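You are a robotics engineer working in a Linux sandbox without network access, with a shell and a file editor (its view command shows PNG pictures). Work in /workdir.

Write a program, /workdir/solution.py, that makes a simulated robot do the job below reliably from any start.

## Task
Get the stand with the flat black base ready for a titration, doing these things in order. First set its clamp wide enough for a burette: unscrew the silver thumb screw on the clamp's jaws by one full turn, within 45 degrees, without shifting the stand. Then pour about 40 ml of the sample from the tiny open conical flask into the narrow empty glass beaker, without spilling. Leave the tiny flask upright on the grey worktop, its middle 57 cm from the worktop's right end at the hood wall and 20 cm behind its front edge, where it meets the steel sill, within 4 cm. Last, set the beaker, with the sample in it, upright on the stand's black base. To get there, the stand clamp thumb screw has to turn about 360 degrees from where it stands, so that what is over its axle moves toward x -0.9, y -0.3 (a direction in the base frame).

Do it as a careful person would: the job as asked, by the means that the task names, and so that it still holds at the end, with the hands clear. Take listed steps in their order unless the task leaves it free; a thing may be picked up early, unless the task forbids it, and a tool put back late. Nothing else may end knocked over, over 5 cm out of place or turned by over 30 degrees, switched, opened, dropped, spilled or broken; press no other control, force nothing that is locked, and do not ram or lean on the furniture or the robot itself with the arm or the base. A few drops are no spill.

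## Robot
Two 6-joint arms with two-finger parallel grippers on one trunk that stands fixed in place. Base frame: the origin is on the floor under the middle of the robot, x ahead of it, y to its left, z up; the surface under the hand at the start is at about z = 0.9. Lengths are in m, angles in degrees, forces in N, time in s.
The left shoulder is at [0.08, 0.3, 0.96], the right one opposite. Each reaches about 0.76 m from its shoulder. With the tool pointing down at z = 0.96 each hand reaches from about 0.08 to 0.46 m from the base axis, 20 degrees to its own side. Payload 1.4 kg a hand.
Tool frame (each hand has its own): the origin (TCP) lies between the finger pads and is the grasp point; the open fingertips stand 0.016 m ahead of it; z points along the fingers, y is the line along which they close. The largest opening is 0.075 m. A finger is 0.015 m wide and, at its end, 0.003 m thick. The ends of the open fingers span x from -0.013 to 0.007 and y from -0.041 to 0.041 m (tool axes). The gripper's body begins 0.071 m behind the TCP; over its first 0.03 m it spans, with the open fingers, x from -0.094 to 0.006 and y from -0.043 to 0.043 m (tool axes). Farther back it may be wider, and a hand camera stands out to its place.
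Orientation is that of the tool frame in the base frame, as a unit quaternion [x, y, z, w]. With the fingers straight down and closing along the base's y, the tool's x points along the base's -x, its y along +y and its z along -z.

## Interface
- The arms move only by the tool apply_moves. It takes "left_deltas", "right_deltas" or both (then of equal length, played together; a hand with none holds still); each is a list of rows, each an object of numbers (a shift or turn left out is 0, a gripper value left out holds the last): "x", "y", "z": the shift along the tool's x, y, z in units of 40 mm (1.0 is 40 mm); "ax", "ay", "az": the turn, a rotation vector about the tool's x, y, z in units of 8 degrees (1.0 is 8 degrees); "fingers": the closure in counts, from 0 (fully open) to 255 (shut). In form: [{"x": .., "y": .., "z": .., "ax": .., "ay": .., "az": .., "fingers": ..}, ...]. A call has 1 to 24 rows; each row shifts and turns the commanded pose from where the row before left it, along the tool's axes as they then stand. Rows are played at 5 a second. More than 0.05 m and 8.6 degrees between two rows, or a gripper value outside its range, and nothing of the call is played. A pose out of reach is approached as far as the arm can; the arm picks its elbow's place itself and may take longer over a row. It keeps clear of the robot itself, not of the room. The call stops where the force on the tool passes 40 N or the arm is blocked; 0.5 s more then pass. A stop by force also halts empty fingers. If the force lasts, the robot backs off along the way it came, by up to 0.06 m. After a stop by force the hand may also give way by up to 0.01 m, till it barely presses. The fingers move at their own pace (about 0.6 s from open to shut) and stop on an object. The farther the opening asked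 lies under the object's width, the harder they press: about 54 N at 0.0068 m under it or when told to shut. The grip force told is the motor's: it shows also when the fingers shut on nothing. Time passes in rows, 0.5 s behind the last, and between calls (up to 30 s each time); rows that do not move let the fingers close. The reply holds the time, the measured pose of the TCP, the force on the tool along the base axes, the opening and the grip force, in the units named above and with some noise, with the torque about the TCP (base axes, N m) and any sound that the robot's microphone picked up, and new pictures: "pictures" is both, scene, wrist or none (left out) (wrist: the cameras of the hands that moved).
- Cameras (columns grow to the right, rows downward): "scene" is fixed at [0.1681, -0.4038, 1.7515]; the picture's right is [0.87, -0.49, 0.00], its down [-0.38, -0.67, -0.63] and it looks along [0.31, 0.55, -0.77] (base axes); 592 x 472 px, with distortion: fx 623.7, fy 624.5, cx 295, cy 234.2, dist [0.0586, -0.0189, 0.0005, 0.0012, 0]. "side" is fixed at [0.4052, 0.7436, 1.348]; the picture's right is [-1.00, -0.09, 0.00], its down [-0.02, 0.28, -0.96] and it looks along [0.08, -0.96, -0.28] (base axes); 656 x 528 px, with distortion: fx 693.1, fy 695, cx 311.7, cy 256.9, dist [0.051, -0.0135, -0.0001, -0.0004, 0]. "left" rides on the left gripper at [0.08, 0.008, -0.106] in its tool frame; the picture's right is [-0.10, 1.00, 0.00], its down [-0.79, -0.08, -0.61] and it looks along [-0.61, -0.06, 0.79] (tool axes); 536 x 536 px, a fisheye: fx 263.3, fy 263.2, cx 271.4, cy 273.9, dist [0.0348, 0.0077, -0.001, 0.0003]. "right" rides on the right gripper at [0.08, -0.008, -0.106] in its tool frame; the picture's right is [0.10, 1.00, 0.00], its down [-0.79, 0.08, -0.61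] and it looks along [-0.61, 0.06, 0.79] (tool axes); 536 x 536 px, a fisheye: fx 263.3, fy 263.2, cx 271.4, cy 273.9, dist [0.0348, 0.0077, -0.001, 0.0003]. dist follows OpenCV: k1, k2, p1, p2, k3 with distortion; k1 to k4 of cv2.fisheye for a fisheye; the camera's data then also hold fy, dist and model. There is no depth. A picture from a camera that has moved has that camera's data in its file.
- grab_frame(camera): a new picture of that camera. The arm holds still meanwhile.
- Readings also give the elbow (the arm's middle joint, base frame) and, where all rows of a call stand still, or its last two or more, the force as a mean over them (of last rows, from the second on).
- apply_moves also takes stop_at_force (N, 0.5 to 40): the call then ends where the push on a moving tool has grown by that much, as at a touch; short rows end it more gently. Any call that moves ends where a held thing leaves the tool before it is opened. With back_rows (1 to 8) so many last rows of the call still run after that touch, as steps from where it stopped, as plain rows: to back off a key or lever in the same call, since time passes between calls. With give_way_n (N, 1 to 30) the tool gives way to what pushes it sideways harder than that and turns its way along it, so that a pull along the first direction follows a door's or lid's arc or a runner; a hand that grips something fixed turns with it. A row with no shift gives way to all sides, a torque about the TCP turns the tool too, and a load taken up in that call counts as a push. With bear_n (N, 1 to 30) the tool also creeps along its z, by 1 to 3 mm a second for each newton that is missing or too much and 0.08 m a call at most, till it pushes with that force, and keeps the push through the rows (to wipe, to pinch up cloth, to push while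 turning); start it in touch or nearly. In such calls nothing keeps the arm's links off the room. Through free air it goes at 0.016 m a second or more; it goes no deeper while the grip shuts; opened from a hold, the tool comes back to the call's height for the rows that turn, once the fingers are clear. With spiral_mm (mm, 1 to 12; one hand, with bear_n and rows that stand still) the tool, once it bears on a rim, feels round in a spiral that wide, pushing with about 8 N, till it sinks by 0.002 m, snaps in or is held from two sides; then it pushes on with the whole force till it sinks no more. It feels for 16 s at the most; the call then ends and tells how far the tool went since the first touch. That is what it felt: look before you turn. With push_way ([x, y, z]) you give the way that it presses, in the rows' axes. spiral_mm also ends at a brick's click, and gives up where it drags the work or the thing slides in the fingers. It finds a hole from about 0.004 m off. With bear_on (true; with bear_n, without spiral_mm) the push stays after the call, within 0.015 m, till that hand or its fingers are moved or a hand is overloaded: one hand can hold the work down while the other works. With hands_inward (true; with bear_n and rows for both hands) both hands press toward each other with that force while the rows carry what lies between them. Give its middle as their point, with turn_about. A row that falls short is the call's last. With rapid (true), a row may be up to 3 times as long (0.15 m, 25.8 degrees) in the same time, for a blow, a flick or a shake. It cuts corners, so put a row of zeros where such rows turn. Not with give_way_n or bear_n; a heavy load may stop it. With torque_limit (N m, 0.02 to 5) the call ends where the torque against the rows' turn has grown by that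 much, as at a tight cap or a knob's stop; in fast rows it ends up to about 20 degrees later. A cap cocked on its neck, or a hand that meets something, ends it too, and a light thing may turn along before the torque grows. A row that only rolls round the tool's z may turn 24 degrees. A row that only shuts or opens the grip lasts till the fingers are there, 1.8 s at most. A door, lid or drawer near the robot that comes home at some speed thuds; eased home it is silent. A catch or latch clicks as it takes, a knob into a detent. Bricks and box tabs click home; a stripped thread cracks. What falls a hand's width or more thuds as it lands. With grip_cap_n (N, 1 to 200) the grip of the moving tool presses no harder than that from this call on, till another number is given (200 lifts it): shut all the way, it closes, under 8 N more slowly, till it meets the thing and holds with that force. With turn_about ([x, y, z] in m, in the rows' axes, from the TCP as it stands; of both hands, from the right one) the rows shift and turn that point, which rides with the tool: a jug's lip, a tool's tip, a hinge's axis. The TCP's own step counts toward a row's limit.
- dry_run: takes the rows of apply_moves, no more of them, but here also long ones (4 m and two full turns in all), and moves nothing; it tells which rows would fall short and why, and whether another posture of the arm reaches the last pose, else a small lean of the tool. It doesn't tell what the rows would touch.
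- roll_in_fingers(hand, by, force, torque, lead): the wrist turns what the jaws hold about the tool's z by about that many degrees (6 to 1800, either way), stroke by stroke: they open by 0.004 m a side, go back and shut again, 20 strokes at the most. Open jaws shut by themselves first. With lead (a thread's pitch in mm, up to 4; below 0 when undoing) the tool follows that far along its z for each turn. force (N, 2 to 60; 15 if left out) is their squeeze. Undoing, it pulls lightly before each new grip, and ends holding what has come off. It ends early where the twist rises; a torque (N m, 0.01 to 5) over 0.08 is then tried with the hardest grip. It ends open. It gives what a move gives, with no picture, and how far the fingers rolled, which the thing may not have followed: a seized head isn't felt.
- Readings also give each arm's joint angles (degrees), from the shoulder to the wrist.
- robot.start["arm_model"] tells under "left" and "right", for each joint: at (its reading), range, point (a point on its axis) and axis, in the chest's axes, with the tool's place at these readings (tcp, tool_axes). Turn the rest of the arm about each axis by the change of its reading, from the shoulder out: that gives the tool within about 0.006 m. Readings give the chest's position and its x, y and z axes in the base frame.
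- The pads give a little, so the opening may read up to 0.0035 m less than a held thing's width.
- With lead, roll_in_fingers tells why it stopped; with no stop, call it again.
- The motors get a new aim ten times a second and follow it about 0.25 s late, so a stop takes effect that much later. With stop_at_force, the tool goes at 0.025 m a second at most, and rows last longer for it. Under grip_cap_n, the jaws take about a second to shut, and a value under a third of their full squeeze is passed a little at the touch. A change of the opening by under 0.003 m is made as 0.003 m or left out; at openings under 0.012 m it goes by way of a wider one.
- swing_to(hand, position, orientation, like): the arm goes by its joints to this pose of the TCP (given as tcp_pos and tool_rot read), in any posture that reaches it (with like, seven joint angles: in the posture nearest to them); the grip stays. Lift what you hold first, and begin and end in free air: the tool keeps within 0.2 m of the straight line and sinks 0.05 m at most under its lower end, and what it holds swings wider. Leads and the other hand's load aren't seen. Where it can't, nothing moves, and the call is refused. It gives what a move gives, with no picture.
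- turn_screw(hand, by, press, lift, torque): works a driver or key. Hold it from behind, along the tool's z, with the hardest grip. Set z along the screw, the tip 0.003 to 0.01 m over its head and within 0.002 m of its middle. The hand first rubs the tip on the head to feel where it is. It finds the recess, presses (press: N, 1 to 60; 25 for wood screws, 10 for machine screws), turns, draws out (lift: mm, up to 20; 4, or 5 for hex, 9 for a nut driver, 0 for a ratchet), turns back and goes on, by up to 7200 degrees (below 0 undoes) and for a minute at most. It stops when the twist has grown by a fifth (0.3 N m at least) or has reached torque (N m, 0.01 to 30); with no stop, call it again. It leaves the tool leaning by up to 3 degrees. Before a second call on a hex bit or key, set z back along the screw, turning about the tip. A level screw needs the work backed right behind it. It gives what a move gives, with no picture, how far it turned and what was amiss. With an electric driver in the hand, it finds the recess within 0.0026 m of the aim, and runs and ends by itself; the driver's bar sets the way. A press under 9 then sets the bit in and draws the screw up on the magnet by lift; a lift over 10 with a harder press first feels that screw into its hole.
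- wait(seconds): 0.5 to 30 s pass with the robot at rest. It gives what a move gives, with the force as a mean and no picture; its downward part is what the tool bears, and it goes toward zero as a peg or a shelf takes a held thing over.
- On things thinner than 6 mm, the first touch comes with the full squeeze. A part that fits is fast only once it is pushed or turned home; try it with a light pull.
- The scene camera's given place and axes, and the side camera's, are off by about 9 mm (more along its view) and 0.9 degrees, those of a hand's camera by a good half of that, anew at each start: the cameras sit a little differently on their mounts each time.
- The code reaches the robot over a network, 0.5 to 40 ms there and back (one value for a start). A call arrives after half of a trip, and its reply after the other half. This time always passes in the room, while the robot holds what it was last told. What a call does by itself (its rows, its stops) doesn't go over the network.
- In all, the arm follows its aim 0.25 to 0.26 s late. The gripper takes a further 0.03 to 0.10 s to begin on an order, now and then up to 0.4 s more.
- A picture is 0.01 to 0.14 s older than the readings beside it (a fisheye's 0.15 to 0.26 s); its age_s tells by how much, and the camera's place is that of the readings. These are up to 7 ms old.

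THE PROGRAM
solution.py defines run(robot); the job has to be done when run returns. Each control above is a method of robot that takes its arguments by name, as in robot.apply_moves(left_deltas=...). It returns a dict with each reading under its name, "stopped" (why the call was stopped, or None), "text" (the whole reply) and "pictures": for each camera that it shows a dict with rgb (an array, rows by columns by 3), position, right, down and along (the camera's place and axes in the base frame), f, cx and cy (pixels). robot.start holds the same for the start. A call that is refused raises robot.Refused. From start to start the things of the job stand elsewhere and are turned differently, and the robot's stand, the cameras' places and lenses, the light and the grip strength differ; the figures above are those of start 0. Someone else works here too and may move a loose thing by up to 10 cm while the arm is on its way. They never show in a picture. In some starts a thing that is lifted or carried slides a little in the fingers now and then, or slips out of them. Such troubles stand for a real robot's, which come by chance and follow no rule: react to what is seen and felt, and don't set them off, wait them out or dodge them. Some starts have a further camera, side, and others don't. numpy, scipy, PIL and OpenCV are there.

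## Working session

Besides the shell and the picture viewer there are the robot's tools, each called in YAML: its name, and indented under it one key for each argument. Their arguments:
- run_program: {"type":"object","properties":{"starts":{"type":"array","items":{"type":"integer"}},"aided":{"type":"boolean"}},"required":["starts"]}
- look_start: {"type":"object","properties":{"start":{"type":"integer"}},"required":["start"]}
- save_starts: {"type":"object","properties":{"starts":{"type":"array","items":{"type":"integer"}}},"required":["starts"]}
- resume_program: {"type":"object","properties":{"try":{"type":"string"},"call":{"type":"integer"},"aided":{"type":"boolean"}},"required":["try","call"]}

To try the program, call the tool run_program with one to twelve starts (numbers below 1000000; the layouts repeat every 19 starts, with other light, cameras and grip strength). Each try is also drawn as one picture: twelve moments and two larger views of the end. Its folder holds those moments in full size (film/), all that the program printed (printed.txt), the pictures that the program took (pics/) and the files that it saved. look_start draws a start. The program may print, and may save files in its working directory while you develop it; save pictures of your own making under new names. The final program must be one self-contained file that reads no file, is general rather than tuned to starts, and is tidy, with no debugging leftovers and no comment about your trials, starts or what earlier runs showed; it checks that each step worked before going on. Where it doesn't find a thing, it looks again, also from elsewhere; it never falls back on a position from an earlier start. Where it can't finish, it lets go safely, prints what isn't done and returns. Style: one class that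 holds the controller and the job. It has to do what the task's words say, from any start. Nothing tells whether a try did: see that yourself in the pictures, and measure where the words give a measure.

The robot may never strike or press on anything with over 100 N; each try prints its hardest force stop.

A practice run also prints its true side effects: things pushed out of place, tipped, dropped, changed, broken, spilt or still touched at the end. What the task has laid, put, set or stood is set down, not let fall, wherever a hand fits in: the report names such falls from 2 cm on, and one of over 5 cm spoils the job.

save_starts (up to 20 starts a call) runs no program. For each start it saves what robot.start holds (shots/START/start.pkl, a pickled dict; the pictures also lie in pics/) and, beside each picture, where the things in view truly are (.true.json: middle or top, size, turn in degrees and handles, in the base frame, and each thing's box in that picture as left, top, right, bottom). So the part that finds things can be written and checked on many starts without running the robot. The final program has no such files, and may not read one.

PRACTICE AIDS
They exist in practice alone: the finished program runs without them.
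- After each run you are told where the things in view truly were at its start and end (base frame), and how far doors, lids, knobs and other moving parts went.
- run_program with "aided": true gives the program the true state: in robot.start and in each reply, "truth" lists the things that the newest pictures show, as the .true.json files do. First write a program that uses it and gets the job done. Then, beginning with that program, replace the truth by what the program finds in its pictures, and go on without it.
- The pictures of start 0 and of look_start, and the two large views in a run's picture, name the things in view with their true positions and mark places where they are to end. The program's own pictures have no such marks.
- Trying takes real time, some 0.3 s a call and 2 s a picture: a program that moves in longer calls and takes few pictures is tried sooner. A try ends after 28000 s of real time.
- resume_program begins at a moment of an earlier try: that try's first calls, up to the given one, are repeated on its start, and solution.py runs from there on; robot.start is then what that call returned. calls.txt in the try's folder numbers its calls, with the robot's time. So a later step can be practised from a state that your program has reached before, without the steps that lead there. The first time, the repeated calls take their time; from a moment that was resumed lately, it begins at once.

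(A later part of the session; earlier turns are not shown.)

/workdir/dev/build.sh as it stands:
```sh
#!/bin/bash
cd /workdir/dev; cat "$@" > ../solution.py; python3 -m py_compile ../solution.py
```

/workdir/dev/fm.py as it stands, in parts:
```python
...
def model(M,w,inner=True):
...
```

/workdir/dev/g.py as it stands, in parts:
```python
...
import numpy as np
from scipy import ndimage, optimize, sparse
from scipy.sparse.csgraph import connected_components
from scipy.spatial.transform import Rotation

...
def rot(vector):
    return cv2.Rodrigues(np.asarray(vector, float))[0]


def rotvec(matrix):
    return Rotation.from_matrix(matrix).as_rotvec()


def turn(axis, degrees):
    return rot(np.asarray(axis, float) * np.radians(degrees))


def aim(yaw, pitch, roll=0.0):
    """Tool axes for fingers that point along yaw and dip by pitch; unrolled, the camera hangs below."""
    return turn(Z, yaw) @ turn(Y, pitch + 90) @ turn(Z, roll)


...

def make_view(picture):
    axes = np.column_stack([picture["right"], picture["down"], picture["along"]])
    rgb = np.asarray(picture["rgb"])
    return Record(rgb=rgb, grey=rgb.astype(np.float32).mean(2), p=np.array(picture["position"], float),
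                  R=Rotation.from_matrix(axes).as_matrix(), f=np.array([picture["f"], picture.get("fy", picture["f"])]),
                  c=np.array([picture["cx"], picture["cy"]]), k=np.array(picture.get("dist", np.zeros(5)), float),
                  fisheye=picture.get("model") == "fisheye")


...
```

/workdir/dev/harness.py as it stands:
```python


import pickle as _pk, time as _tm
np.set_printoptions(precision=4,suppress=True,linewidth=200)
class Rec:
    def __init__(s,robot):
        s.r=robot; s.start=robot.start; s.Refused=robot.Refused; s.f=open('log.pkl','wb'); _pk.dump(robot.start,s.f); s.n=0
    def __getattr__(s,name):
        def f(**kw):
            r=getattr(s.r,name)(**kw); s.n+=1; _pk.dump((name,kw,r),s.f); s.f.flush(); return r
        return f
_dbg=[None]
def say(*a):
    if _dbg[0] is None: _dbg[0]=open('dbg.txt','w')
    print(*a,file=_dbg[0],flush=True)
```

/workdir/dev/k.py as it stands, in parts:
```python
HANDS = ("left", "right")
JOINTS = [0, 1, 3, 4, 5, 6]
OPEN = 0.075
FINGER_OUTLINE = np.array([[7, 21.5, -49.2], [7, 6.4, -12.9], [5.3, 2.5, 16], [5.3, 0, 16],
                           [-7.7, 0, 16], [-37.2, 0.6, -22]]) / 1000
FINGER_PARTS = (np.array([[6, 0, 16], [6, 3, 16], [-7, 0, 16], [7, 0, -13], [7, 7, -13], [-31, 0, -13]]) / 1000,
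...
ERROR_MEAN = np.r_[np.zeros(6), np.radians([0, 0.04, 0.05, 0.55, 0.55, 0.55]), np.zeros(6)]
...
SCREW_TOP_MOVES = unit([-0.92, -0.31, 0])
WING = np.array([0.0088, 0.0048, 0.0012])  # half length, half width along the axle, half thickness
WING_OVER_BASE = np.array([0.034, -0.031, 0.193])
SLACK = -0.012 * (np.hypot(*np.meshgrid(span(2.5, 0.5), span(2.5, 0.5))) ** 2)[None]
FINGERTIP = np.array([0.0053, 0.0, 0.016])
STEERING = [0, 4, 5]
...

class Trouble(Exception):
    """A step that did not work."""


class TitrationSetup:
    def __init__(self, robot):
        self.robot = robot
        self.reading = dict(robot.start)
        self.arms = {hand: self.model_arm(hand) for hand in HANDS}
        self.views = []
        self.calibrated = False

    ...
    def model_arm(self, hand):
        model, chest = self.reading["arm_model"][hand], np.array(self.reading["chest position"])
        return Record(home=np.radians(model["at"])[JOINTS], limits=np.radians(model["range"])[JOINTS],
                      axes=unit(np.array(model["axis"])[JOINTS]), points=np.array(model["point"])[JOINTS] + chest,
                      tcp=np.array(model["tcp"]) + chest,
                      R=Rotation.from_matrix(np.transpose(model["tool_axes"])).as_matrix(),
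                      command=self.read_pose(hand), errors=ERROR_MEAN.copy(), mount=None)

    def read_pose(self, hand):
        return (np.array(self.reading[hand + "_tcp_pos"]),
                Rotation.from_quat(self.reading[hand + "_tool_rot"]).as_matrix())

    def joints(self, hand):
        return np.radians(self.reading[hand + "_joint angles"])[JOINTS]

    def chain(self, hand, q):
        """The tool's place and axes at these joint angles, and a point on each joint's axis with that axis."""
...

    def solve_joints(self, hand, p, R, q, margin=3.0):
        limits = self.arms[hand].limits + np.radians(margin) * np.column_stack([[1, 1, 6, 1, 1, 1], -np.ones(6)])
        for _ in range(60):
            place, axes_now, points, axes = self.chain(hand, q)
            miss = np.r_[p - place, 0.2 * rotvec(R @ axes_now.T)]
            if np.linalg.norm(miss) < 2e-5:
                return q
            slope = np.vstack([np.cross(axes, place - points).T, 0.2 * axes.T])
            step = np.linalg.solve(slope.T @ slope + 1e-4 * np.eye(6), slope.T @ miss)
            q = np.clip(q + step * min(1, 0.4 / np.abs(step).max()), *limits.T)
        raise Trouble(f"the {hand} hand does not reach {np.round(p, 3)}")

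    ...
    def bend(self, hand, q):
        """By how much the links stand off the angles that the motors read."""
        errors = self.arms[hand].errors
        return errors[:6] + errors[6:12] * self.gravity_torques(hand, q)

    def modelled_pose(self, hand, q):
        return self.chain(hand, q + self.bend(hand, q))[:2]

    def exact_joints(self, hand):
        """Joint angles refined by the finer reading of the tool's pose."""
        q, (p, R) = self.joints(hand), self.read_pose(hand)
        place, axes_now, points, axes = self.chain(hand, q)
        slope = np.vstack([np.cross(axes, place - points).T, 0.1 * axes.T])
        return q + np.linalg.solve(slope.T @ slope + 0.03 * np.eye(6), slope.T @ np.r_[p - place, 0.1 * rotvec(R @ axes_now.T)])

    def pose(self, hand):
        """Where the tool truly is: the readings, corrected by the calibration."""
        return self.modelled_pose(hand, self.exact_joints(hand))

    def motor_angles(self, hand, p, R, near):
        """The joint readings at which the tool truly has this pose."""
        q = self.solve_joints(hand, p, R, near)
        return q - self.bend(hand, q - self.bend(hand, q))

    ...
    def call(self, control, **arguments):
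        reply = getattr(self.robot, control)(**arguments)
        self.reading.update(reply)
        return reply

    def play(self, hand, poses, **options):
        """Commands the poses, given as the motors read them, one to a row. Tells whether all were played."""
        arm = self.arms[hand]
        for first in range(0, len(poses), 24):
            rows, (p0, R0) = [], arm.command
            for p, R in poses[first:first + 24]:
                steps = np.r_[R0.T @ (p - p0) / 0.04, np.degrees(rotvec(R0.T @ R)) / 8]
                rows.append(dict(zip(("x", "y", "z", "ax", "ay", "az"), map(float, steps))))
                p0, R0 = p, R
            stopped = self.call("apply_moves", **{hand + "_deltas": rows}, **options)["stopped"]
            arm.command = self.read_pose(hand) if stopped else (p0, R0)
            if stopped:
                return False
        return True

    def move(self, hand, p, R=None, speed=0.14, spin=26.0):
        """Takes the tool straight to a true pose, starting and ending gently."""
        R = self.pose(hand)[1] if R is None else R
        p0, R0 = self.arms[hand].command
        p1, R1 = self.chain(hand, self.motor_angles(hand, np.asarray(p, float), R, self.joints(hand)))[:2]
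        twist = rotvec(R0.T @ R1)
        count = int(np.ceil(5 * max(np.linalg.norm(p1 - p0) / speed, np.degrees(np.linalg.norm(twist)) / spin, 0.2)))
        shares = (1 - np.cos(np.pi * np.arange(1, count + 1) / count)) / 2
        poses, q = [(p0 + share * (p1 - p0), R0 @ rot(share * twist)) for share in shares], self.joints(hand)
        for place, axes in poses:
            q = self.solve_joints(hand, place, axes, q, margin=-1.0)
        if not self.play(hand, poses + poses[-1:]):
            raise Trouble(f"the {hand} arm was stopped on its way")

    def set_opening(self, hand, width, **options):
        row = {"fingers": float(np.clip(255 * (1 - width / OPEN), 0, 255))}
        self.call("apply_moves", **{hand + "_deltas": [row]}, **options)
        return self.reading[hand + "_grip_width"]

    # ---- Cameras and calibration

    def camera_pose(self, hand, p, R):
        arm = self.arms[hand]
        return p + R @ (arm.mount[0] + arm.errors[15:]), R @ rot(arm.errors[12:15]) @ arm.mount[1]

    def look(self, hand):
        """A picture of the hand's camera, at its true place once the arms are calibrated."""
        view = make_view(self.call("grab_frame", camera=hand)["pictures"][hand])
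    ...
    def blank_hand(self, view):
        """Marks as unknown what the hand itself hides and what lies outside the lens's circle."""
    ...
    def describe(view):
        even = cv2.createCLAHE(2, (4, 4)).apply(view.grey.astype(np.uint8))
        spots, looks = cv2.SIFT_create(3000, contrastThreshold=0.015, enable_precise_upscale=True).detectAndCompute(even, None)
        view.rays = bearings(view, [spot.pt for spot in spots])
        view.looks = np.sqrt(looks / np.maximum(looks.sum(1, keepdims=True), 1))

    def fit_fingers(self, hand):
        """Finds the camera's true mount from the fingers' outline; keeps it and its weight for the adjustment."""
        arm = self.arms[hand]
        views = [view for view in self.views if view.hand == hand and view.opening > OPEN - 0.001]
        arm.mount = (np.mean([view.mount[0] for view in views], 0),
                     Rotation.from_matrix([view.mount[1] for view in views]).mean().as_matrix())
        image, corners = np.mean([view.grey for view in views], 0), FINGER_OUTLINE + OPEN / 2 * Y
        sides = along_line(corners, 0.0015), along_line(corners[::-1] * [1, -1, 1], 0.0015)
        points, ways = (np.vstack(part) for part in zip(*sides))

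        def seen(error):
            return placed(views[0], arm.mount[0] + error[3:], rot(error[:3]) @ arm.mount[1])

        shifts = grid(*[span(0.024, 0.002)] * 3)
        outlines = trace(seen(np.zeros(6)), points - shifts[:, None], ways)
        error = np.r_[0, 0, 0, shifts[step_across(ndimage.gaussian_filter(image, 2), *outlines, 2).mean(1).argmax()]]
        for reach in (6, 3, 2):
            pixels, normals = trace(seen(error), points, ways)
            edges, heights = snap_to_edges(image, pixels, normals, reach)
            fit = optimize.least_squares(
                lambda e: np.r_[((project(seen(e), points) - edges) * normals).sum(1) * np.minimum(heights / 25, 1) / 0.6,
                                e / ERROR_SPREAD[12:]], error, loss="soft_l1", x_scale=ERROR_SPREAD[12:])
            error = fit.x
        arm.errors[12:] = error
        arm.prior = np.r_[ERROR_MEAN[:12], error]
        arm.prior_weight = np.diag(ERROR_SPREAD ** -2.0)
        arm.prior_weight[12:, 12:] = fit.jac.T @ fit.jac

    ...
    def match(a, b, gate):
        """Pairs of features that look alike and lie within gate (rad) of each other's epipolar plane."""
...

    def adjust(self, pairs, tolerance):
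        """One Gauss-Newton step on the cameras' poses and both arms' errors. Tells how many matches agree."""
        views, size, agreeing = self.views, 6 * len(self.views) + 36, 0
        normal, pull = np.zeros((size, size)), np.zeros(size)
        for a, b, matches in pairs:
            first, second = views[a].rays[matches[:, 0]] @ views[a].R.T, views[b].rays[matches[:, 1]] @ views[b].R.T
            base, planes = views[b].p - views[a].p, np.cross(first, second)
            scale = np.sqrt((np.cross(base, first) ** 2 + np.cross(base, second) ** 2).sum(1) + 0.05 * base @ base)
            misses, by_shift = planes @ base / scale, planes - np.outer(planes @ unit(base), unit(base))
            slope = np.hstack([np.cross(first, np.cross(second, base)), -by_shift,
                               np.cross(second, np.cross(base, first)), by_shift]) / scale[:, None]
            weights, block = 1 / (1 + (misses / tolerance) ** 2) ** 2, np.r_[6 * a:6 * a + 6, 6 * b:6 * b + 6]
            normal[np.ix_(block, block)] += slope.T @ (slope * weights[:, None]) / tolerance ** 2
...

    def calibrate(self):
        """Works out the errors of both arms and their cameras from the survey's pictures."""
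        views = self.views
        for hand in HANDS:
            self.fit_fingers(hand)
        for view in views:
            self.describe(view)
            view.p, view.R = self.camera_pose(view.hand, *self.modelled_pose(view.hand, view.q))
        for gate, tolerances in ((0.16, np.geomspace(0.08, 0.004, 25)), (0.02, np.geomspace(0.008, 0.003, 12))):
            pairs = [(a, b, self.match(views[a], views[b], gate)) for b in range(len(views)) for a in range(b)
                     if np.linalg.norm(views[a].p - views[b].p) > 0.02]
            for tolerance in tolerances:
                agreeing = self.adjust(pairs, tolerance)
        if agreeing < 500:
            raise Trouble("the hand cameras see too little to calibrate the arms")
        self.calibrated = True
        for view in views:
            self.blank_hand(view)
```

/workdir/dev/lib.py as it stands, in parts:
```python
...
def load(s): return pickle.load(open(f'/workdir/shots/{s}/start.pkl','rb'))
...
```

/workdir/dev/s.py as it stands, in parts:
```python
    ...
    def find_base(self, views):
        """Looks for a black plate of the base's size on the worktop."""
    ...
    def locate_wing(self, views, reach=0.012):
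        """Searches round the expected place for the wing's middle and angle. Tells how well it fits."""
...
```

```bash
cd /workdir/dev; export OMP_NUM_THREADS=1; mkdir -p old; cp k.py s.py c.py sv.py old/; python3 - <<'E'
import json
for s in range(19):
    T={}
    for c in('scene','left','right'):
        for t in json.load(open(f'../shots/{s}/pics/000_{c}.true.json')): T[t['name']]=t
    w=T['hood worktop']['centre']; d=(round(w[0]-.725,2),round(w[1]-.905,2))
    f=T['tiny conical flask']['centre']; b=T['narrow beaker']
    print(s,d,'flask',round(f[0]-d[0],3),round(f[1]-d[1],3),'beaker',round(b['centre'][0]-d[0],3),round(b['centre'][1]-d[1],3),b['yaw'])
E
python3 - <<'E'
import re
s=open('k.py').read()
a=s.index('    def play(self'); b=s.index('    # ---- Cameras and calibration')
s=s[:a]+'''    def play(self, hand, poses, **options):
        """Commands the poses, given as the motors read them, in rows. Tells whether all were played."""
        arm, steps = self.arms[hand], []
        p0, R0 = arm.command
        for p, R in poses:
            shift, twist = p - p0, rotvec(R0.T @ R)
            count = 1 + int(max(np.linalg.norm(shift) / 0.048, np.degrees(np.linalg.norm(twist)) / 8.4))
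            for _ in range(count):
                row = np.r_[R0.T @ shift / 0.04, np.degrees(twist) / 8] / count
                p0, R0 = p0 + shift / count, R0 @ rot(twist / count)
                steps.append((dict(zip(("x", "y", "z", "ax", "ay", "az"), map(float, row))), (p0, R0)))
        for first in range(0, len(steps), 24):
            rows, reached = zip(*steps[first:first + 24])
            stopped = self.call("apply_moves", **{hand + "_deltas": list(rows)}, **options)["stopped"]
            arm.command = self.read_pose(hand) if stopped else reached[-1]
            if stopped:
                return False
        return True

    def follow(self, hand, poses, free=True, **options):
        """Takes the tool through true poses. Each joint's command leads it by as much as friction holds it back."""
        arm, q, commands = self.arms[hand], self.exact_joints(hand), []
        lead = self.solve_joints(hand, *arm.command, q, margin=-4.0) - q - arm.trim
        for p, R in poses:
            wanted = self.motor_angles(hand, p, R, q)
            q, lead = wanted, np.clip(lead + 4 * (wanted - q), -JOINT_LAG, JOINT_LAG)
            commands.append(self.chain(hand, q + lead + arm.trim)[:2])
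        if not self.play(hand, commands + commands[-1:], **options):
            raise Trouble(f"the {hand} arm was stopped on its way")
        if free:
            behind = (q - self.exact_joints(hand)) * (np.abs(lead) >= JOINT_LAG)
            arm.trim = np.clip(arm.trim + 0.6 * behind, -3 * JOINT_LAG, 3 * JOINT_LAG)

    def move(self, hand, p, R=None, speed=0.12, spin=24.0, within=None, **options):
        """Takes the tool straight to a true pose, starting and ending gently, and corrects it to within a distance."""
        p0, R0 = self.pose(hand)
        R = R0 if R is None else R
        twist = rotvec(R0.T @ R)
        shares = eased(max(np.linalg.norm(p - p0) / speed, np.degrees(np.linalg.norm(twist)) / spin))
        self.follow(hand, [(p0 + share * (p - p0), R0 @ rot(share * twist)) for share in shares], **options)
        for _ in range(3 if within else 0):
            if np.linalg.norm(self.pose(hand)[0] - p) > within:
                self.follow(hand, [(p, R)])

    def reaches(self, hand, p, R):
        try:
            q = self.motor_angles(hand, p, R, self.joints(hand))
        except Trouble:
            return False
        low, high = self.arms[hand].limits.T
        return np.minimum(q - low, high - q).min() > np.radians(3)

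    def set_opening(self, hand, width, **options):
        row = {"fingers": float(np.clip(255 * (1 - width / OPEN), 0, 255))}
        self.call("apply_moves", **{hand + "_deltas": [row]}, **options)
        return self.reading[hand + "_grip_width"]

    def grip(self, hand, force):
        """Shuts the fingers with this force and tells how wide they stay."""
        width = self.set_opening(hand, 0.0, grip_cap_n=force)
        for _ in range(6):
            before, width = width, self.call("wait", seconds=0.5)[hand + "_grip_width"]
            if before - width < 0.0005 and self.reading[hand + "_grip_force"] > force / 2:
                break
        return width

'''+s[b:]
s=s.replace('''        q = self.solve_joints(hand, p, R, near)
        return q - self.bend(hand, q - self.bend(hand, q))''','''        bend = self.bend(hand, near)
        q = self.solve_joints(hand, p, R, near + bend, shift=bend)
        return q - self.bend(hand, q - bend)''')
s=s.replace('''    def solve_joints(self, hand, p, R, q, margin=3.0):
        limits = self.arms[hand].limits + np.radians(margin) * np.column_stack([[1, 1, 6, 1, 1, 1], -np.ones(6)])
''','''    def solve_joints(self, hand, p, R, q, margin=1.5, shift=0.0):
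        limits = self.arms[hand].limits.T + shift + np.radians(margin) * np.array([[1, 1, 12, 1, 1, 1], -np.ones(6)])
''').replace('*limits.T)','*limits)')
s=s.replace('errors=ERROR_MEAN.copy(), mount=None)','errors=ERROR_MEAN.copy(), trim=np.zeros(6), mount=None)')
s=s.replace('''        self.views = []
''','''        self.views, self.pairs = [], []
''')
s=s.replace('apply(view.grey.astype(np.uint8))','apply(view.rgb.mean(2).astype(np.uint8))')
a=s.index('    def calibrate(self)')
s=s[:a]+'''    def take_in(self, views, gate, tolerances):
        """Ties the views to those known before and adjusts all of them. Tells how many matches agree."""
        self.views += [view for view in views if not any(view is known for known in self.views)]
        first = len(self.views) - len(views)
        self.pairs = [pair for pair in self.pairs if pair[1] < first] + [
            (a, b, self.match(self.views[a], self.views[b], gate)) for b in range(first, len(self.views))
            for a in range(b) if np.linalg.norm(self.views[a].p - self.views[b].p) > 0.02]
        return [self.adjust(tolerance) for tolerance in tolerances][-1]

    def calibrate(self, views):
        """Works out the errors of both arms and their cameras; further views make them finer near their poses."""
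        for view in views:
            self.describe(view)
        if not self.calibrated:
            for hand in HANDS:
                self.fit_fingers(hand, [view for view in views if view.hand == hand])
            for view in views:
                view.p, view.R = self.camera_pose(view.hand, *self.modelled_pose(view.hand, view.q))
            self.take_in(views, 0.16, np.geomspace(0.08, 0.004, 25))
        if self.take_in(views, 0.025, np.geomspace(0.015, 0.003, 14)) < 500:
            raise Trouble("the hand cameras see too little to calibrate the arms")
        self.calibrated = True
        for view in views:
            self.blank_hand(view)
'''
s=s.replace('def adjust(self, pairs, tolerance)','def adjust(self, tolerance)').replace('for a, b, matches in pairs:','for a, b, matches in self.pairs:')
s=s.replace('def fit_fingers(self, hand):','def fit_fingers(self, hand, views):').replace('''        views = [view for view in self.views if view.hand == hand and view.opening > OPEN - 0.001]
''','')
a=s.index('FINGERTIP ='); b=s.index('class Trouble')
s=s[:a]+'''WING_IN_TOOL = np.array([-0.0092, 0.0, 0.0106])
SLANT = 46.0
STROKE = 80.0


'''+s[b:]
s=s.replace('''OPEN = 0.075
''','''OPEN = 0.075
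JOINT_LAG = np.radians([0.12, 0.6, 0.55, 0.6, 0.22, 0.25])
''')
s=s.replace('WING_OVER_BASE = np.array([0.034, -0.031, 0.193])','WING_OVER_BASE = np.array([0.0325, -0.029, 0.191])')
open('k.py','w').write(s)
g=open('g.py').read()
g=g.replace('''def make_view(''','''def eased(seconds):
    """Shares of a way, one to a row, that start and end gently."""
    count = max(1, int(np.ceil(5 * seconds)))
    return (1 - np.cos(np.pi * np.arange(1, count + 1) / count)) / 2


def make_view(''').replace('from scipy import ndimage, optimize, sparse\nfrom scipy.sparse.csgraph import connected_components\n','from scipy import ndimage, optimize\n')
open('g.py','w').write(g)
E
cat > sv.py <<'E'
SURVEY=[((0.33,0.27,1.12),(0,55,0)),((0.38,0.20,1.20),(-15,25,35)),((0.40,0.12,1.16),(-30,35,70)),((0.36,0.06,1.12),(-45,45,0)),((0.42,0.10,1.10),(-25,60,-20)),((0.40,0.05,1.20),(-15,35,-60)),((0.36,0.12,1.24),(-35,10,-20)),((0.30,0.20,1.18),(-35,45,0))]
def survey(j):
    V=[]
    for h in HANDS:
        p,R=j.pose(h); j.move(h,np.array([min(p[0],0.33),p[1],1.08]),aim(0,65))
    for h,s in(('left',1),('right',-1)):
        for p,a in SURVEY:
            j.move(h,np.array(p)*[1,s,1],aim(a[0]*s,a[1],a[2]*s)); V.append(j.look(h))
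        j.move(h,np.array([0.27,0.3*s,1.12]),aim(0,55))
    j.calibrate(V)

def tr(j,name='stand clamp thumb screw'):
    for t in j.reading.get('truth') or []:
        if t['name']==name: return t
    return {}
E
cat > c.py <<'E'

    def screw_pose(self, rise, roll=0.0, back=0.0, slant=SLANT):
        """The tool's pose with the wing between its pads, or drawn back from there, rise degrees round the axle."""
        radial = turn(self.axle, rise) @ Z
        y, z = np.cross(self.axle, radial), -turn(np.cross(self.axle, radial), slant) @ self.axle
        R = np.column_stack([np.cross(y, z), y, z]) @ turn(Z, roll)
        return self.wing - R @ WING_IN_TOOL + back * (radial + 0.12 * self.axle), R

    def stroke_pose(self, angle, back=0.0):
        """The pose at which the pads stand at this angle round the axle. A roll makes up what the arm lacks."""
        rise = np.interp(angle, self.stroke, self.rises)
        return self.screw_pose(rise, np.degrees(np.arctan(np.tan(np.radians(rise - angle)) / np.cos(np.radians(SLANT)))), back)

    def swing_round_screw(self, start, end, back, spin, **options):
        shares = eased(abs(end - start) / spin)
        self.follow("right", [self.stroke_pose(start + share * (end - start), back) for share in shares], **options)

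    def plan_stroke(self):
        rises = [rise for rise in range(48, 107, 2) if self.reaches("right", *self.screw_pose(rise))]
        if len(rises) < 20:
            raise Trouble("the hand does not reach far enough round the thumb screw")
        self.rises = rises[0], rises[-1]
        self.stroke = np.mean(self.rises) + STROKE * np.array([-0.5, 0.5])

    def view_screw(self, stations):
        views = []
        for rise, back, slant in stations:
            self.move("right", *self.screw_pose(rise, 0.0, back, slant))
            views.append(self.look("right"))
        return views

    def work_screw(self, angle, left):
        """Pinches the wing and turns it by one stroke at most. Tells by how much the wing should have turned."""
        start, end = self.stroke
        self.move("right", *self.stroke_pose(start, 0.03))
        self.move("right", *self.stroke_pose(start), speed=0.025, within=0.0015)
        dbg(self, 'ready', start)
        first = self.grip("right", 10.0)
        dbg(self, 'pinched', start)
        aligned = (start - angle + 90) % 180 - 90
        end = start + np.clip(left - aligned * (first < 0.009), 0, STROKE)
        self.swing_round_screw(start, end, 0.0, 14.0, free=False)
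        dbg(self, 'turned', end)
        last = self.reading["right_grip_width"]
        self.set_opening("right", 0.032)
        self.move("right", *self.stroke_pose(end, 0.03), speed=0.03)
        return 0.0 if last < 0.001 else end - start + aligned * (last < 0.009)

    def unscrew_clamp(self):
        self.axle = rot(self.base[3] * Z) @ np.cross(Z, SCREW_TOP_MOVES)
        self.wing = self.base[:3] + rot(self.base[3] * Z) @ WING_OVER_BASE
        self.move("right", *self.screw_pose(60, 0.0, 0.14, 80))
        self.plan_stroke()
        low, high = self.rises
        middle = (low + high) / 2
        views = self.view_screw([(low + 4, 0.075, 80), (middle, 0.075, 80), (high - 4, 0.075, 75),
                                 (high - 2, 0.045, SLANT), (middle, 0.045, SLANT), (low + 2, 0.045, SLANT)])
        self.calibrate(views)
        angle, score = self.locate_wing(views, 0.008)
        self.plan_stroke()
        say('stroke', self.rises, self.stroke)
        goal = angle + 360
        self.set_opening("right", 0.032)
        for _ in range(10):
            if goal - angle < 15:
                break
            expected = angle + self.work_screw(angle, goal - angle)
            views = self.view_screw([(high - 2, 0.03, SLANT), (middle, 0.03, SLANT), (low + 2, 0.03, SLANT)])
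            seen, score = self.locate_wing(views, 0.003)
            angle = expected + (seen - expected + 90) % 180 - 90
            say('ANGLE', expected, angle, 'turned', angle - goal + 360, tr(self).get('now'))
        self.move("right", *self.screw_pose(60, 0.0, 0.14, 80))
E
cat > e8.py <<'E'

def dbg(j,tag,ang):
    v=j.look('right'); t=tr(j); p,R=j.pose('right'); P,_=j.stroke_pose(ang)
    say('  ',tag,round(ang),'TRUE',t.get('now'),round((t.get('now',0)-21)%180,1),t.get('pivot'),t.get('axis'),j.reading['t'],'w',j.reading['right_grip_width'],j.reading['right_grip_force'],'err',((p-P)@R*1000).round(1),j.reading['right_contact_force'],np.degrees(j.arms['right'].trim).round(1))
def run(robot):
    r=Rec(robot); j=TitrationSetup(r); survey(j)
    j.base=j.find_base(j.views)
    j.unscrew_clamp()
    j.move('right',np.array([0.27,-0.3,1.12]),aim(0,55))
E
./build.sh g.py k.py s.py c.py harness.py sv.py e8.py; cat dry.py
```

```text
# kinematic dry run of a survey list on all starts
import sys; sys.path.insert(0,'/workdir')
from solution import *
import pickle
class Fake:
    Refused=Exception
    def __init__(s,i): s.start=pickle.load(open(f'/workdir/shots/{i}/start.pkl','rb'))
for i in (0,1,3,4,13):
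    j=TitrationSetup(Fake(i))
    def play(hand,poses,**o):
        q=j.joints(hand)
        for p,R in poses: q=j.solve_joints(hand,p,R,q,-1)
        j.arms[hand].command=(p,R); j.reading[hand+'_tcp_pos']=p; j.reading[hand+'_tool_rot']=Rotation.from_matrix(R).as_quat(); j.reading[hand+'_joint angles']=np.insert(np.degrees(q),2,0)
        if i==0: print(hand,len(poses),np.degrees(q).round())
        return True
    j.play=play; j.look=lambda h:None; j.calibrate=lambda:None
    survey(j)Traceback (most recent call last):
  File "<stdin>", line 5, in <module>
TypeError: string indices must be integers, not 'str'
```

```bash
cd /workdir/dev; export OMP_NUM_THREADS=1; python3 - <<'E'
import json
for s in range(19):
    T={}
    for c in('scene','left','right'):
        d=json.load(open(f'../shots/{s}/pics/000_{c}.true.json'))
        d=d if isinstance(d,list) else [v for v in d.values() if isinstance(v,list)][0]
        for t in d: T[t['name']]=t
    w=T['hood worktop']['centre']; d=(round(w[0]-.725,2),round(w[1]-.905,2))
    f=T['tiny conical flask']['centre']; b=T['narrow beaker']
    print(s,d,'flask',round(f[0]-d[0],3),round(f[1]-d[1],3),'beaker',round(b['centre'][0]-d[0],3),round(b['centre'][1]-d[1],3),b['yaw'])
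E
cat > dry.py <<'E'
# kinematic dry run helpers
import sys; sys.path.insert(0,'/workdir')
from solution import *
import solution as S, pickle
S.say=lambda *a:None
OFF=((0,0),(0,-.05),(0,-.1),(.05,-.05),(.05,0),(.05,.05))
class Fake:
    Refused=Exception
    def __init__(s,i): s.start=pickle.load(open(f'/workdir/shots/{i}/start.pkl','rb'))
def fake(i=0,verbose=False):
    j=TitrationSetup(Fake(i)); j.trail=[]
    def play(hand,poses,**o):
        q=j.joints(hand)
        for p,R in poses: q=j.solve_joints(hand,p,R,q,-1); j.trail.append((hand,q))
        j.arms[hand].command=(p,R); j.reading[hand+'_tcp_pos']=p; j.reading[hand+'_tool_rot']=Rotation.from_matrix(R).as_quat(); j.reading[hand+'_joint angles']=np.insert(np.degrees(q),2,0)
        if verbose: print(hand,len(poses),p.round(3),np.degrees(q).round())
        return True
    j.play=play; j.look=lambda h:None; j.calibrate=lambda v:None; j.set_opening=lambda *a,**k:0.03; j.grip=lambda *a:0.017
    return j
E
cat > t13.py <<'E'
from dry import *
S.dbg=lambda *a:None
for d in OFF:
    j=fake(); survey(j); j.base=np.array([0.524+d[0],-0.064+d[1],0.919,0])
    j.locate_wing=lambda *a:(0,1)
    try: j.unscrew_clamp(); j.move('right',np.array([0.27,-0.3,1.12]),aim(0,55))
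    except Trouble as e: print(e)
    Q=np.degrees([q for h,q in j.trail if h=='right']); print(d,j.rises,Q.min(0).round(),Q.max(0).round())
E
python3 t13.py
```

```text
0 (0.0, 0.0) flask 0.46 0.15 beaker 0.447 0.059 -32.0
1 (0.05, -0.05) flask 0.46 0.15 beaker 0.44 0.062 2.0
2 (0.05, 0.05) flask 0.464 0.155 beaker 0.428 0.056 -178.0
3 (0.0, 0.0) flask 0.517 0.15 beaker 0.447 0.055 -4.0
4 (0.0, -0.1) flask 0.481 0.151 beaker 0.474 0.056 -76.0
5 (0.05, 0.05) flask 0.46 0.15 beaker 0.448 0.068 173.0
6 (0.05, -0.05) flask 0.528 0.16 beaker 0.441 0.081 -20.0
7 (0.0, 0.0) flask 0.491 0.16 beaker 0.503 0.057 112.0
8 (0.0, -0.1) flask 0.516 0.161 beaker 0.447 0.057 -61.0
9 (0.05, 0.05) flask 0.452 0.151 beaker 0.432 0.057 -28.0
10 (0.05, -0.05) flask 0.492 0.146 beaker 0.43 0.05 -90.0
11 (0.05, 0.0) flask 0.484 0.147 beaker 0.43 0.05 -90.0
12 (0.0, -0.1) flask 0.481 0.147 beaker 0.462 0.055 104.0
13 (0.0, -0.05) flask 0.448 0.158 beaker 0.482 0.062 -170.0
14 (0.0, -0.1) flask 0.48 0.157 beaker 0.507 0.067 -87.0
15 (0.0, 0.0) flask 0.531 0.153 beaker 0.433 0.092 78.0
16 (0.05, 0.0) flask 0.5 0.151 beaker 0.495 0.05 -84.0
17 (0.0, 0.0) flask 0.5 0.162 beaker 0.442 0.062 -109.0
18 (0.0, 0.0) flask 0.478 0.146 beaker 0.469 0.056 -99.0Traceback (most recent call last):
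  File "/workdir/dev/t13.py", line 4, in <module>
    j=fake(); survey(j); j.base=np.array([0.524+d[0],-0.064+d[1],0.919,0])
              ~~~~~~^^^
  File "/workdir/solution.py", line 662, in survey
    p,R=j.pose(h); j.move(h,np.array([min(p[0],0.33),p[1],1.08]),aim(0,65))
                   ~~~~~~^^^^^^^^^^^^^^^^^^^^^^^^^^^^^^^^^^^^^^^^^^^^^^^^^^
  File "/workdir/solution.py", line 282, in move
    self.follow(hand, [(p0 + share * (p - p0), R0 @ rot(share * twist)) for share in shares], **options)
    ~~~~~~~~~~~^^^^^^^^^^^^^^^^^^^^^^^^^^^^^^^^^^^^^^^^^^^^^^^^^^^^^^^^^^^^^^^^^^^^^^^^^^^^^^^^^^^^^^^^^
  File "/workdir/solution.py", line 267, in follow
    wanted = self.motor_angles(hand, p, R, q)
  File "/workdir/solution.py", line 233, in motor_angles
    q = self.solve_joints(hand, p, R, near + bend, shift=bend)
  File "/workdir/solution.py", line 203, in solve_joints
    raise Trouble(f"the {hand} hand does not reach {np.round(p, 3)}")
solution.Trouble: the left hand does not reach [0.305 0.302 1.035]
```

```bash
cd /workdir/dev; export OMP_NUM_THREADS=1; python3 - <<'E'
s=open('k.py').read()
s=s.replace('''    def solve_joints(self, hand, p, R, q, margin=1.5, shift=0.0):
        limits = self.arms[hand].limits.T + shift + np.radians(margin) * np.array([[1, 1, 12, 1, 1, 1], -np.ones(6)])
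''','''    def solve_joints(self, hand, p, R, q, shift=0.0):
        limits = self.arms[hand].limits.T + shift + np.radians([[-2], [2]])
''')
s=s.replace('*arm.command, q, margin=-4.0)','*arm.command, q)')
s=s.replace('self.chain(hand, q + lead + arm.trim)[:2]','self.chain(hand, np.clip(q + lead + arm.trim, *arm.limits.T))[:2]')
s=s.replace('limits=np.radians(model["range"])[JOINTS],','limits=np.radians(model["range"])[JOINTS] + LIMIT_MARGINS,')
s=s.replace('''OPEN = 0.075
''','''OPEN = 0.075
LIMIT_MARGINS = np.radians(np.column_stack([[0.3, 0.3, 16, 0.3, 0.3, 0.3], [-0.3] * 6]))
''')
open('k.py','w').write(s)
d=open('dry.py').read().replace('p,R,q,-1)','p,R,q)'); open('dry.py','w').write(d)
E
./build.sh g.py k.py s.py c.py harness.py sv.py e8.py; python3 t13.py
```

```text
(0, 0) (48, 106) [  -0.  -27.   56.  -79.   35. -102.] [ 38.  29. 145.  76. 109.  74.]
(0, -0.05) (48, 106) [  -1.  -27.   53.  -85.   27. -110.] [ 38.  29. 149.  77. 109.  74.]
the right hand does not reach [ 0.52  -0.226  1.099]
(0, -0.1) (58, 106) [  -0.  -27.   56.  -75.   58. -100.] [ 38.  18. 150.  76. 109.  74.]
the right hand does not reach [ 0.603 -0.16   1.113]
(0.05, -0.05) (50, 106) [  -0.  -27.   22.  -76.   27. -110.] [ 38.  45. 138.  76. 109.  74.]
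the right hand does not reach [ 0.588 -0.117  1.129]
(0.05, 0) (48, 106) [  -0.  -27.   44.  -71.   34. -101.] [ 38.  34. 135.  76. 109.  74.]
the right hand does not reach [ 0.587 -0.068  1.13 ]
(0.05, 0.05) (48, 106) [ -0. -27.  43. -69.  41. -94.] [ 38.  35. 130.  76. 109.  74.]
```

```bash
cd /workdir/dev; export OMP_NUM_THREADS=1; cat > t14.py <<'E'
from dry import *
for d in OFF:
    j=fake(); survey(j); j.base=np.array([0.524+d[0],-0.064+d[1],0.919,0]); j.axle=np.cross(Z,SCREW_TOP_MOVES); j.wing=j.base[:3]+WING_OVER_BASE
    j.move('right',*j.screw_pose(75,0,0.1,60)); print(d)
    for ang,rises in ((37,range(46,70,3)),(43,range(46,70,3)),(117,range(108,90,-3)),(123,range(108,90,-3))):
        o=''
        for r in rises:
            ro=np.degrees(np.arctan(np.tan(np.radians(r-ang))/np.cos(np.radians(SLANT))))
            o+=f'  {r}/{ro:.0f}:'+''.join('x' if j.reaches('right',*j.screw_pose(r,ro,b)) else '.' for b in(0,0.02,0.03))
        print('   ',ang,o)
    print('   look',[(r,''.join('x' if j.reaches('right',*j.screw_pose(r,0,b,s)) else '.' for b,s in((0.03,46),(0.045,46),(0.075,80)))) for r in (48,52,56,60,94,98,102,106)])
E
python3 t14.py
```

```text
(0, 0)
    37   46/13:xxx  49/17:xxx  52/21:xxx  55/25:xxx  58/29:xxx  61/33:xxx  64/36:xxx  67/40:xxx
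    43   46/4:xxx  49/9:xxx  52/13:xxx  55/17:xxx  58/21:xxx  61/25:xxx  64/29:xxx  67/33:xxx
    117   108/-13:xxx  105/-17:xxx  102/-21:xxx  99/-25:xxx  96/-29:...  93/-33:...
    123   108/-21:xxx  105/-25:xxx  102/-29:...  99/-33:...  96/-36:...  93/-40:...
   look [(48, 'xxx'), (52, 'xxx'), (56, 'xxx'), (60, 'xxx'), (94, 'xxx'), (98, 'xxx'), (102, 'xxx'), (106, 'xxx')]
(0, -0.05)
    37   46/13:xxx  49/17:xxx  52/21:xxx  55/25:xxx  58/29:xxx  61/33:xxx  64/36:xxx  67/40:xxx
    43   46/4:xxx  49/9:xxx  52/13:xxx  55/17:xxx  58/21:xxx  61/25:xxx  64/29:xxx  67/33:xxx
    117   108/-13:x..  105/-17:xxx  102/-21:xxx  99/-25:xxx  96/-29:...  93/-33:...
    123   108/-21:x..  105/-25:xxx  102/-29:xxx  99/-33:...  96/-36:...  93/-40:...
   look [(48, 'xxx'), (52, 'xxx'), (56, 'xxx'), (60, 'xxx'), (94, 'xxx'), (98, 'xxx'), (102, 'xxx'), (106, 'x.x')]
(0, -0.1)
    37   46/13:xxx  49/17:xxx  52/21:xxx  55/25:xxx  58/29:xxx  61/33:xxx  64/36:xxx  67/40:xxx
    43   46/4:x..  49/9:xxx  52/13:xxx  55/17:xxx  58/21:xxx  61/25:xxx  64/29:xxx  67/33:xxx
    117   108/-13:...  105/-17:x..  102/-21:xxx  99/-25:xxx  96/-29:xxx  93/-33:...
    123   108/-21:...  105/-25:x..  102/-29:xxx  99/-33:xxx  96/-36:...  93/-40:...
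   look [(48, '..x'), (52, '..x'), (56, '..x'), (60, '..x'), (94, 'xxx'), (98, 'xxx'), (102, 'xxx'), (106, '...')]
(0.05, -0.05)
    37   46/13:...  49/17:...  52/21:xxx  55/25:xxx  58/29:xxx  61/33:xxx  64/36:xxx  67/40:xxx
    43   46/4:...  49/9:.xx  52/13:xxx  55/17:xxx  58/21:xxx  61/25:xxx  64/29:xxx  67/33:xxx
    117   108/-13:xxx  105/-17:xxx  102/-21:xxx  99/-25:xxx  96/-29:...  93/-33:...
    123   108/-21:xxx  105/-25:xxx  102/-29:xxx  99/-33:...  96/-36:...  93/-40:...
   look [(48, 'xxx'), (52, 'xxx'), (56, 'xxx'), (60, 'xxx'), (94, 'xxx'), (98, 'xxx'), (102, 'xxx'), (106, 'xxx')]
(0.05, 0)
    37   46/13:...  49/17:..x  52/21:xxx  55/25:xxx  58/29:xxx  61/33:xxx  64/36:xxx  67/40:xxx
    43   46/4:...  49/9:xxx  52/13:xxx  55/17:xxx  58/21:xxx  61/25:xxx  64/29:xxx  67/33:xxx
    117   108/-13:xxx  105/-17:xxx  102/-21:xxx  99/-25:xxx  96/-29:...  93/-33:...
    123   108/-21:xxx  105/-25:xxx  102/-29:...  99/-33:...  96/-36:...  93/-40:...
   look [(48, 'xxx'), (52, 'xxx'), (56, 'xxx'), (60, 'xxx'), (94, 'xxx'), (98, 'xxx'), (102, 'xxx'), (106, 'xxx')]
(0.05, 0.05)
    37   46/13:...  49/17:...  52/21:xxx  55/25:xxx  58/29:xxx  61/33:xxx  64/36:xxx  67/40:xxx
    43   46/4:...  49/9:.xx  52/13:xxx  55/17:xxx  58/21:xxx  61/25:xxx  64/29:xxx  67/33:xxx
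    117   108/-13:xxx  105/-17:xxx  102/-21:xxx  99/-25:xxx  96/-29:...  93/-33:...
    123   108/-21:xxx  105/-25:xxx  102/-29:...  99/-33:...  96/-36:...  93/-40:...
   look [(48, 'xxx'), (52, 'xxx'), (56, 'xxx'), (60, 'xxx'), (94, 'xxx'), (98, 'xxx'), (102, 'xxx'), (106, 'xxx')]
```

```bash
cd /workdir/dev; export OMP_NUM_THREADS=1; python3 - <<'E'
s=open('k.py').read()
s=s.replace('STROKE = 80.0\n','RISES = (55.0, 101.0)\nSTROKE = (41.0, 117.0)\n')
a=s.index('    def reaches'); b=s.index('    def set_opening'); s=s[:a]+s[b:]
open('k.py','w').write(s)
E
cat > c.py <<'E'

    def screw_pose(self, rise, roll=0.0, back=0.0, slant=SLANT):
        """The tool's pose with the wing between its pads, or drawn back from there, rise degrees round the axle."""
        radial = turn(self.axle, rise) @ Z
        y = np.cross(self.axle, radial)
        z = -turn(y, slant) @ self.axle
        R = np.column_stack([np.cross(y, z), y, z]) @ turn(Z, roll)
        return self.wing - R @ WING_IN_TOOL + back * (radial + 0.12 * self.axle), R

    def stroke_pose(self, angle, back=0.0):
        """The pose at which the pads stand at this angle round the axle. A roll makes up what the arm lacks."""
        rise = np.interp(angle, STROKE, RISES)
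        return self.screw_pose(rise, np.degrees(np.arctan(np.tan(np.radians(rise - angle)) / np.cos(np.radians(SLANT)))), back)

    def view_from(self, hand, poses):
        views = []
        for p, R in poses:
            self.move(hand, p, R)
            views.append(self.look(hand))
        return views

    def view_screw(self, back):
        return self.view_from("right", [self.stroke_pose(angle, back) for angle in np.linspace(*STROKE[::-1], 3)])

    def work_screw(self, angle, left):
        """Pinches the wing and turns it by one stroke at most. Tells by how much the wing should have turned."""
        start = STROKE[0]
        self.move("right", *self.stroke_pose(start), speed=0.025, within=0.0015)
        dbg(self, 'ready', start)
        aligned = (start - angle + 90) % 180 - 90
        flat = self.grip("right", 10.0) < 0.01
        dbg(self, 'pinched', start)
        sweep = np.clip(left - aligned * flat, 1, STROKE[1] - start)
        self.follow("right", [self.stroke_pose(start + share * sweep) for share in eased(sweep / 14)], free=False)
        dbg(self, 'turned', start + sweep)
        width = self.reading["right_grip_width"]
        self.set_opening("right", 0.029)
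        self.move("right", *self.stroke_pose(start + sweep, 0.025), speed=0.03)
        return 0.0 if width < 0.001 else sweep + aligned * (width < 0.01)

    def unscrew_clamp(self):
        self.axle = rot(self.base[3] * Z) @ np.cross(Z, SCREW_TOP_MOVES)
        self.wing = self.base[:3] + rot(self.base[3] * Z) @ WING_OVER_BASE
        self.move("right", *self.screw_pose(60, 0.0, 0.14, 80))
        views = self.view_from("right", [self.screw_pose(rise, 0.0, 0.075, 80) for rise in (54, 76, 98)]) + self.view_screw(0.04)
        self.calibrate(views)
        angle, score = self.locate_wing(views, 0.008)
        goal = angle + 360
        self.set_opening("right", 0.029)
        for _ in range(10):
            if goal - angle < 15:
                break
            expected = angle + self.work_screw(angle, goal - angle)
            seen, score = self.locate_wing(self.view_screw(0.025), 0.003)
            angle = expected + (seen - expected + 90) % 180 - 90
            say('ANGLE', expected, angle, 'turned', angle - goal + 360, tr(self).get('now'))
        self.move("right", *self.screw_pose(60, 0.0, 0.14, 80))
E
./build.sh g.py k.py s.py c.py harness.py sv.py e8.py; sed -i 's/j.rises,//' t13.py; python3 t13.py
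```

```text
(0, 0) [  -0.  -27.   56.  -71.   35. -110.] [ 38.  24. 144.  77. 109.  74.]
(0, -0.05) [  -0.  -27.   56.  -75.   28. -107.] [ 38.  23. 147.  77. 109.  74.]
(0, -0.1) [  -8.  -27.   56.  -82.   20. -107.] [ 38.  25. 149.  77. 109.  74.]
(0.05, -0.05) [  -0.  -27.   43.  -71.   28. -107.] [ 38.  38. 137.  77. 109.  74.]
(0.05, 0) [  -0.  -27.   46.  -68.   34. -110.] [ 38.  37. 133.  77. 109.  74.]
(0.05, 0.05) [  -0.  -27.   43.  -66.   41. -112.] [ 38.  40. 128.  77. 109.  74.]
```

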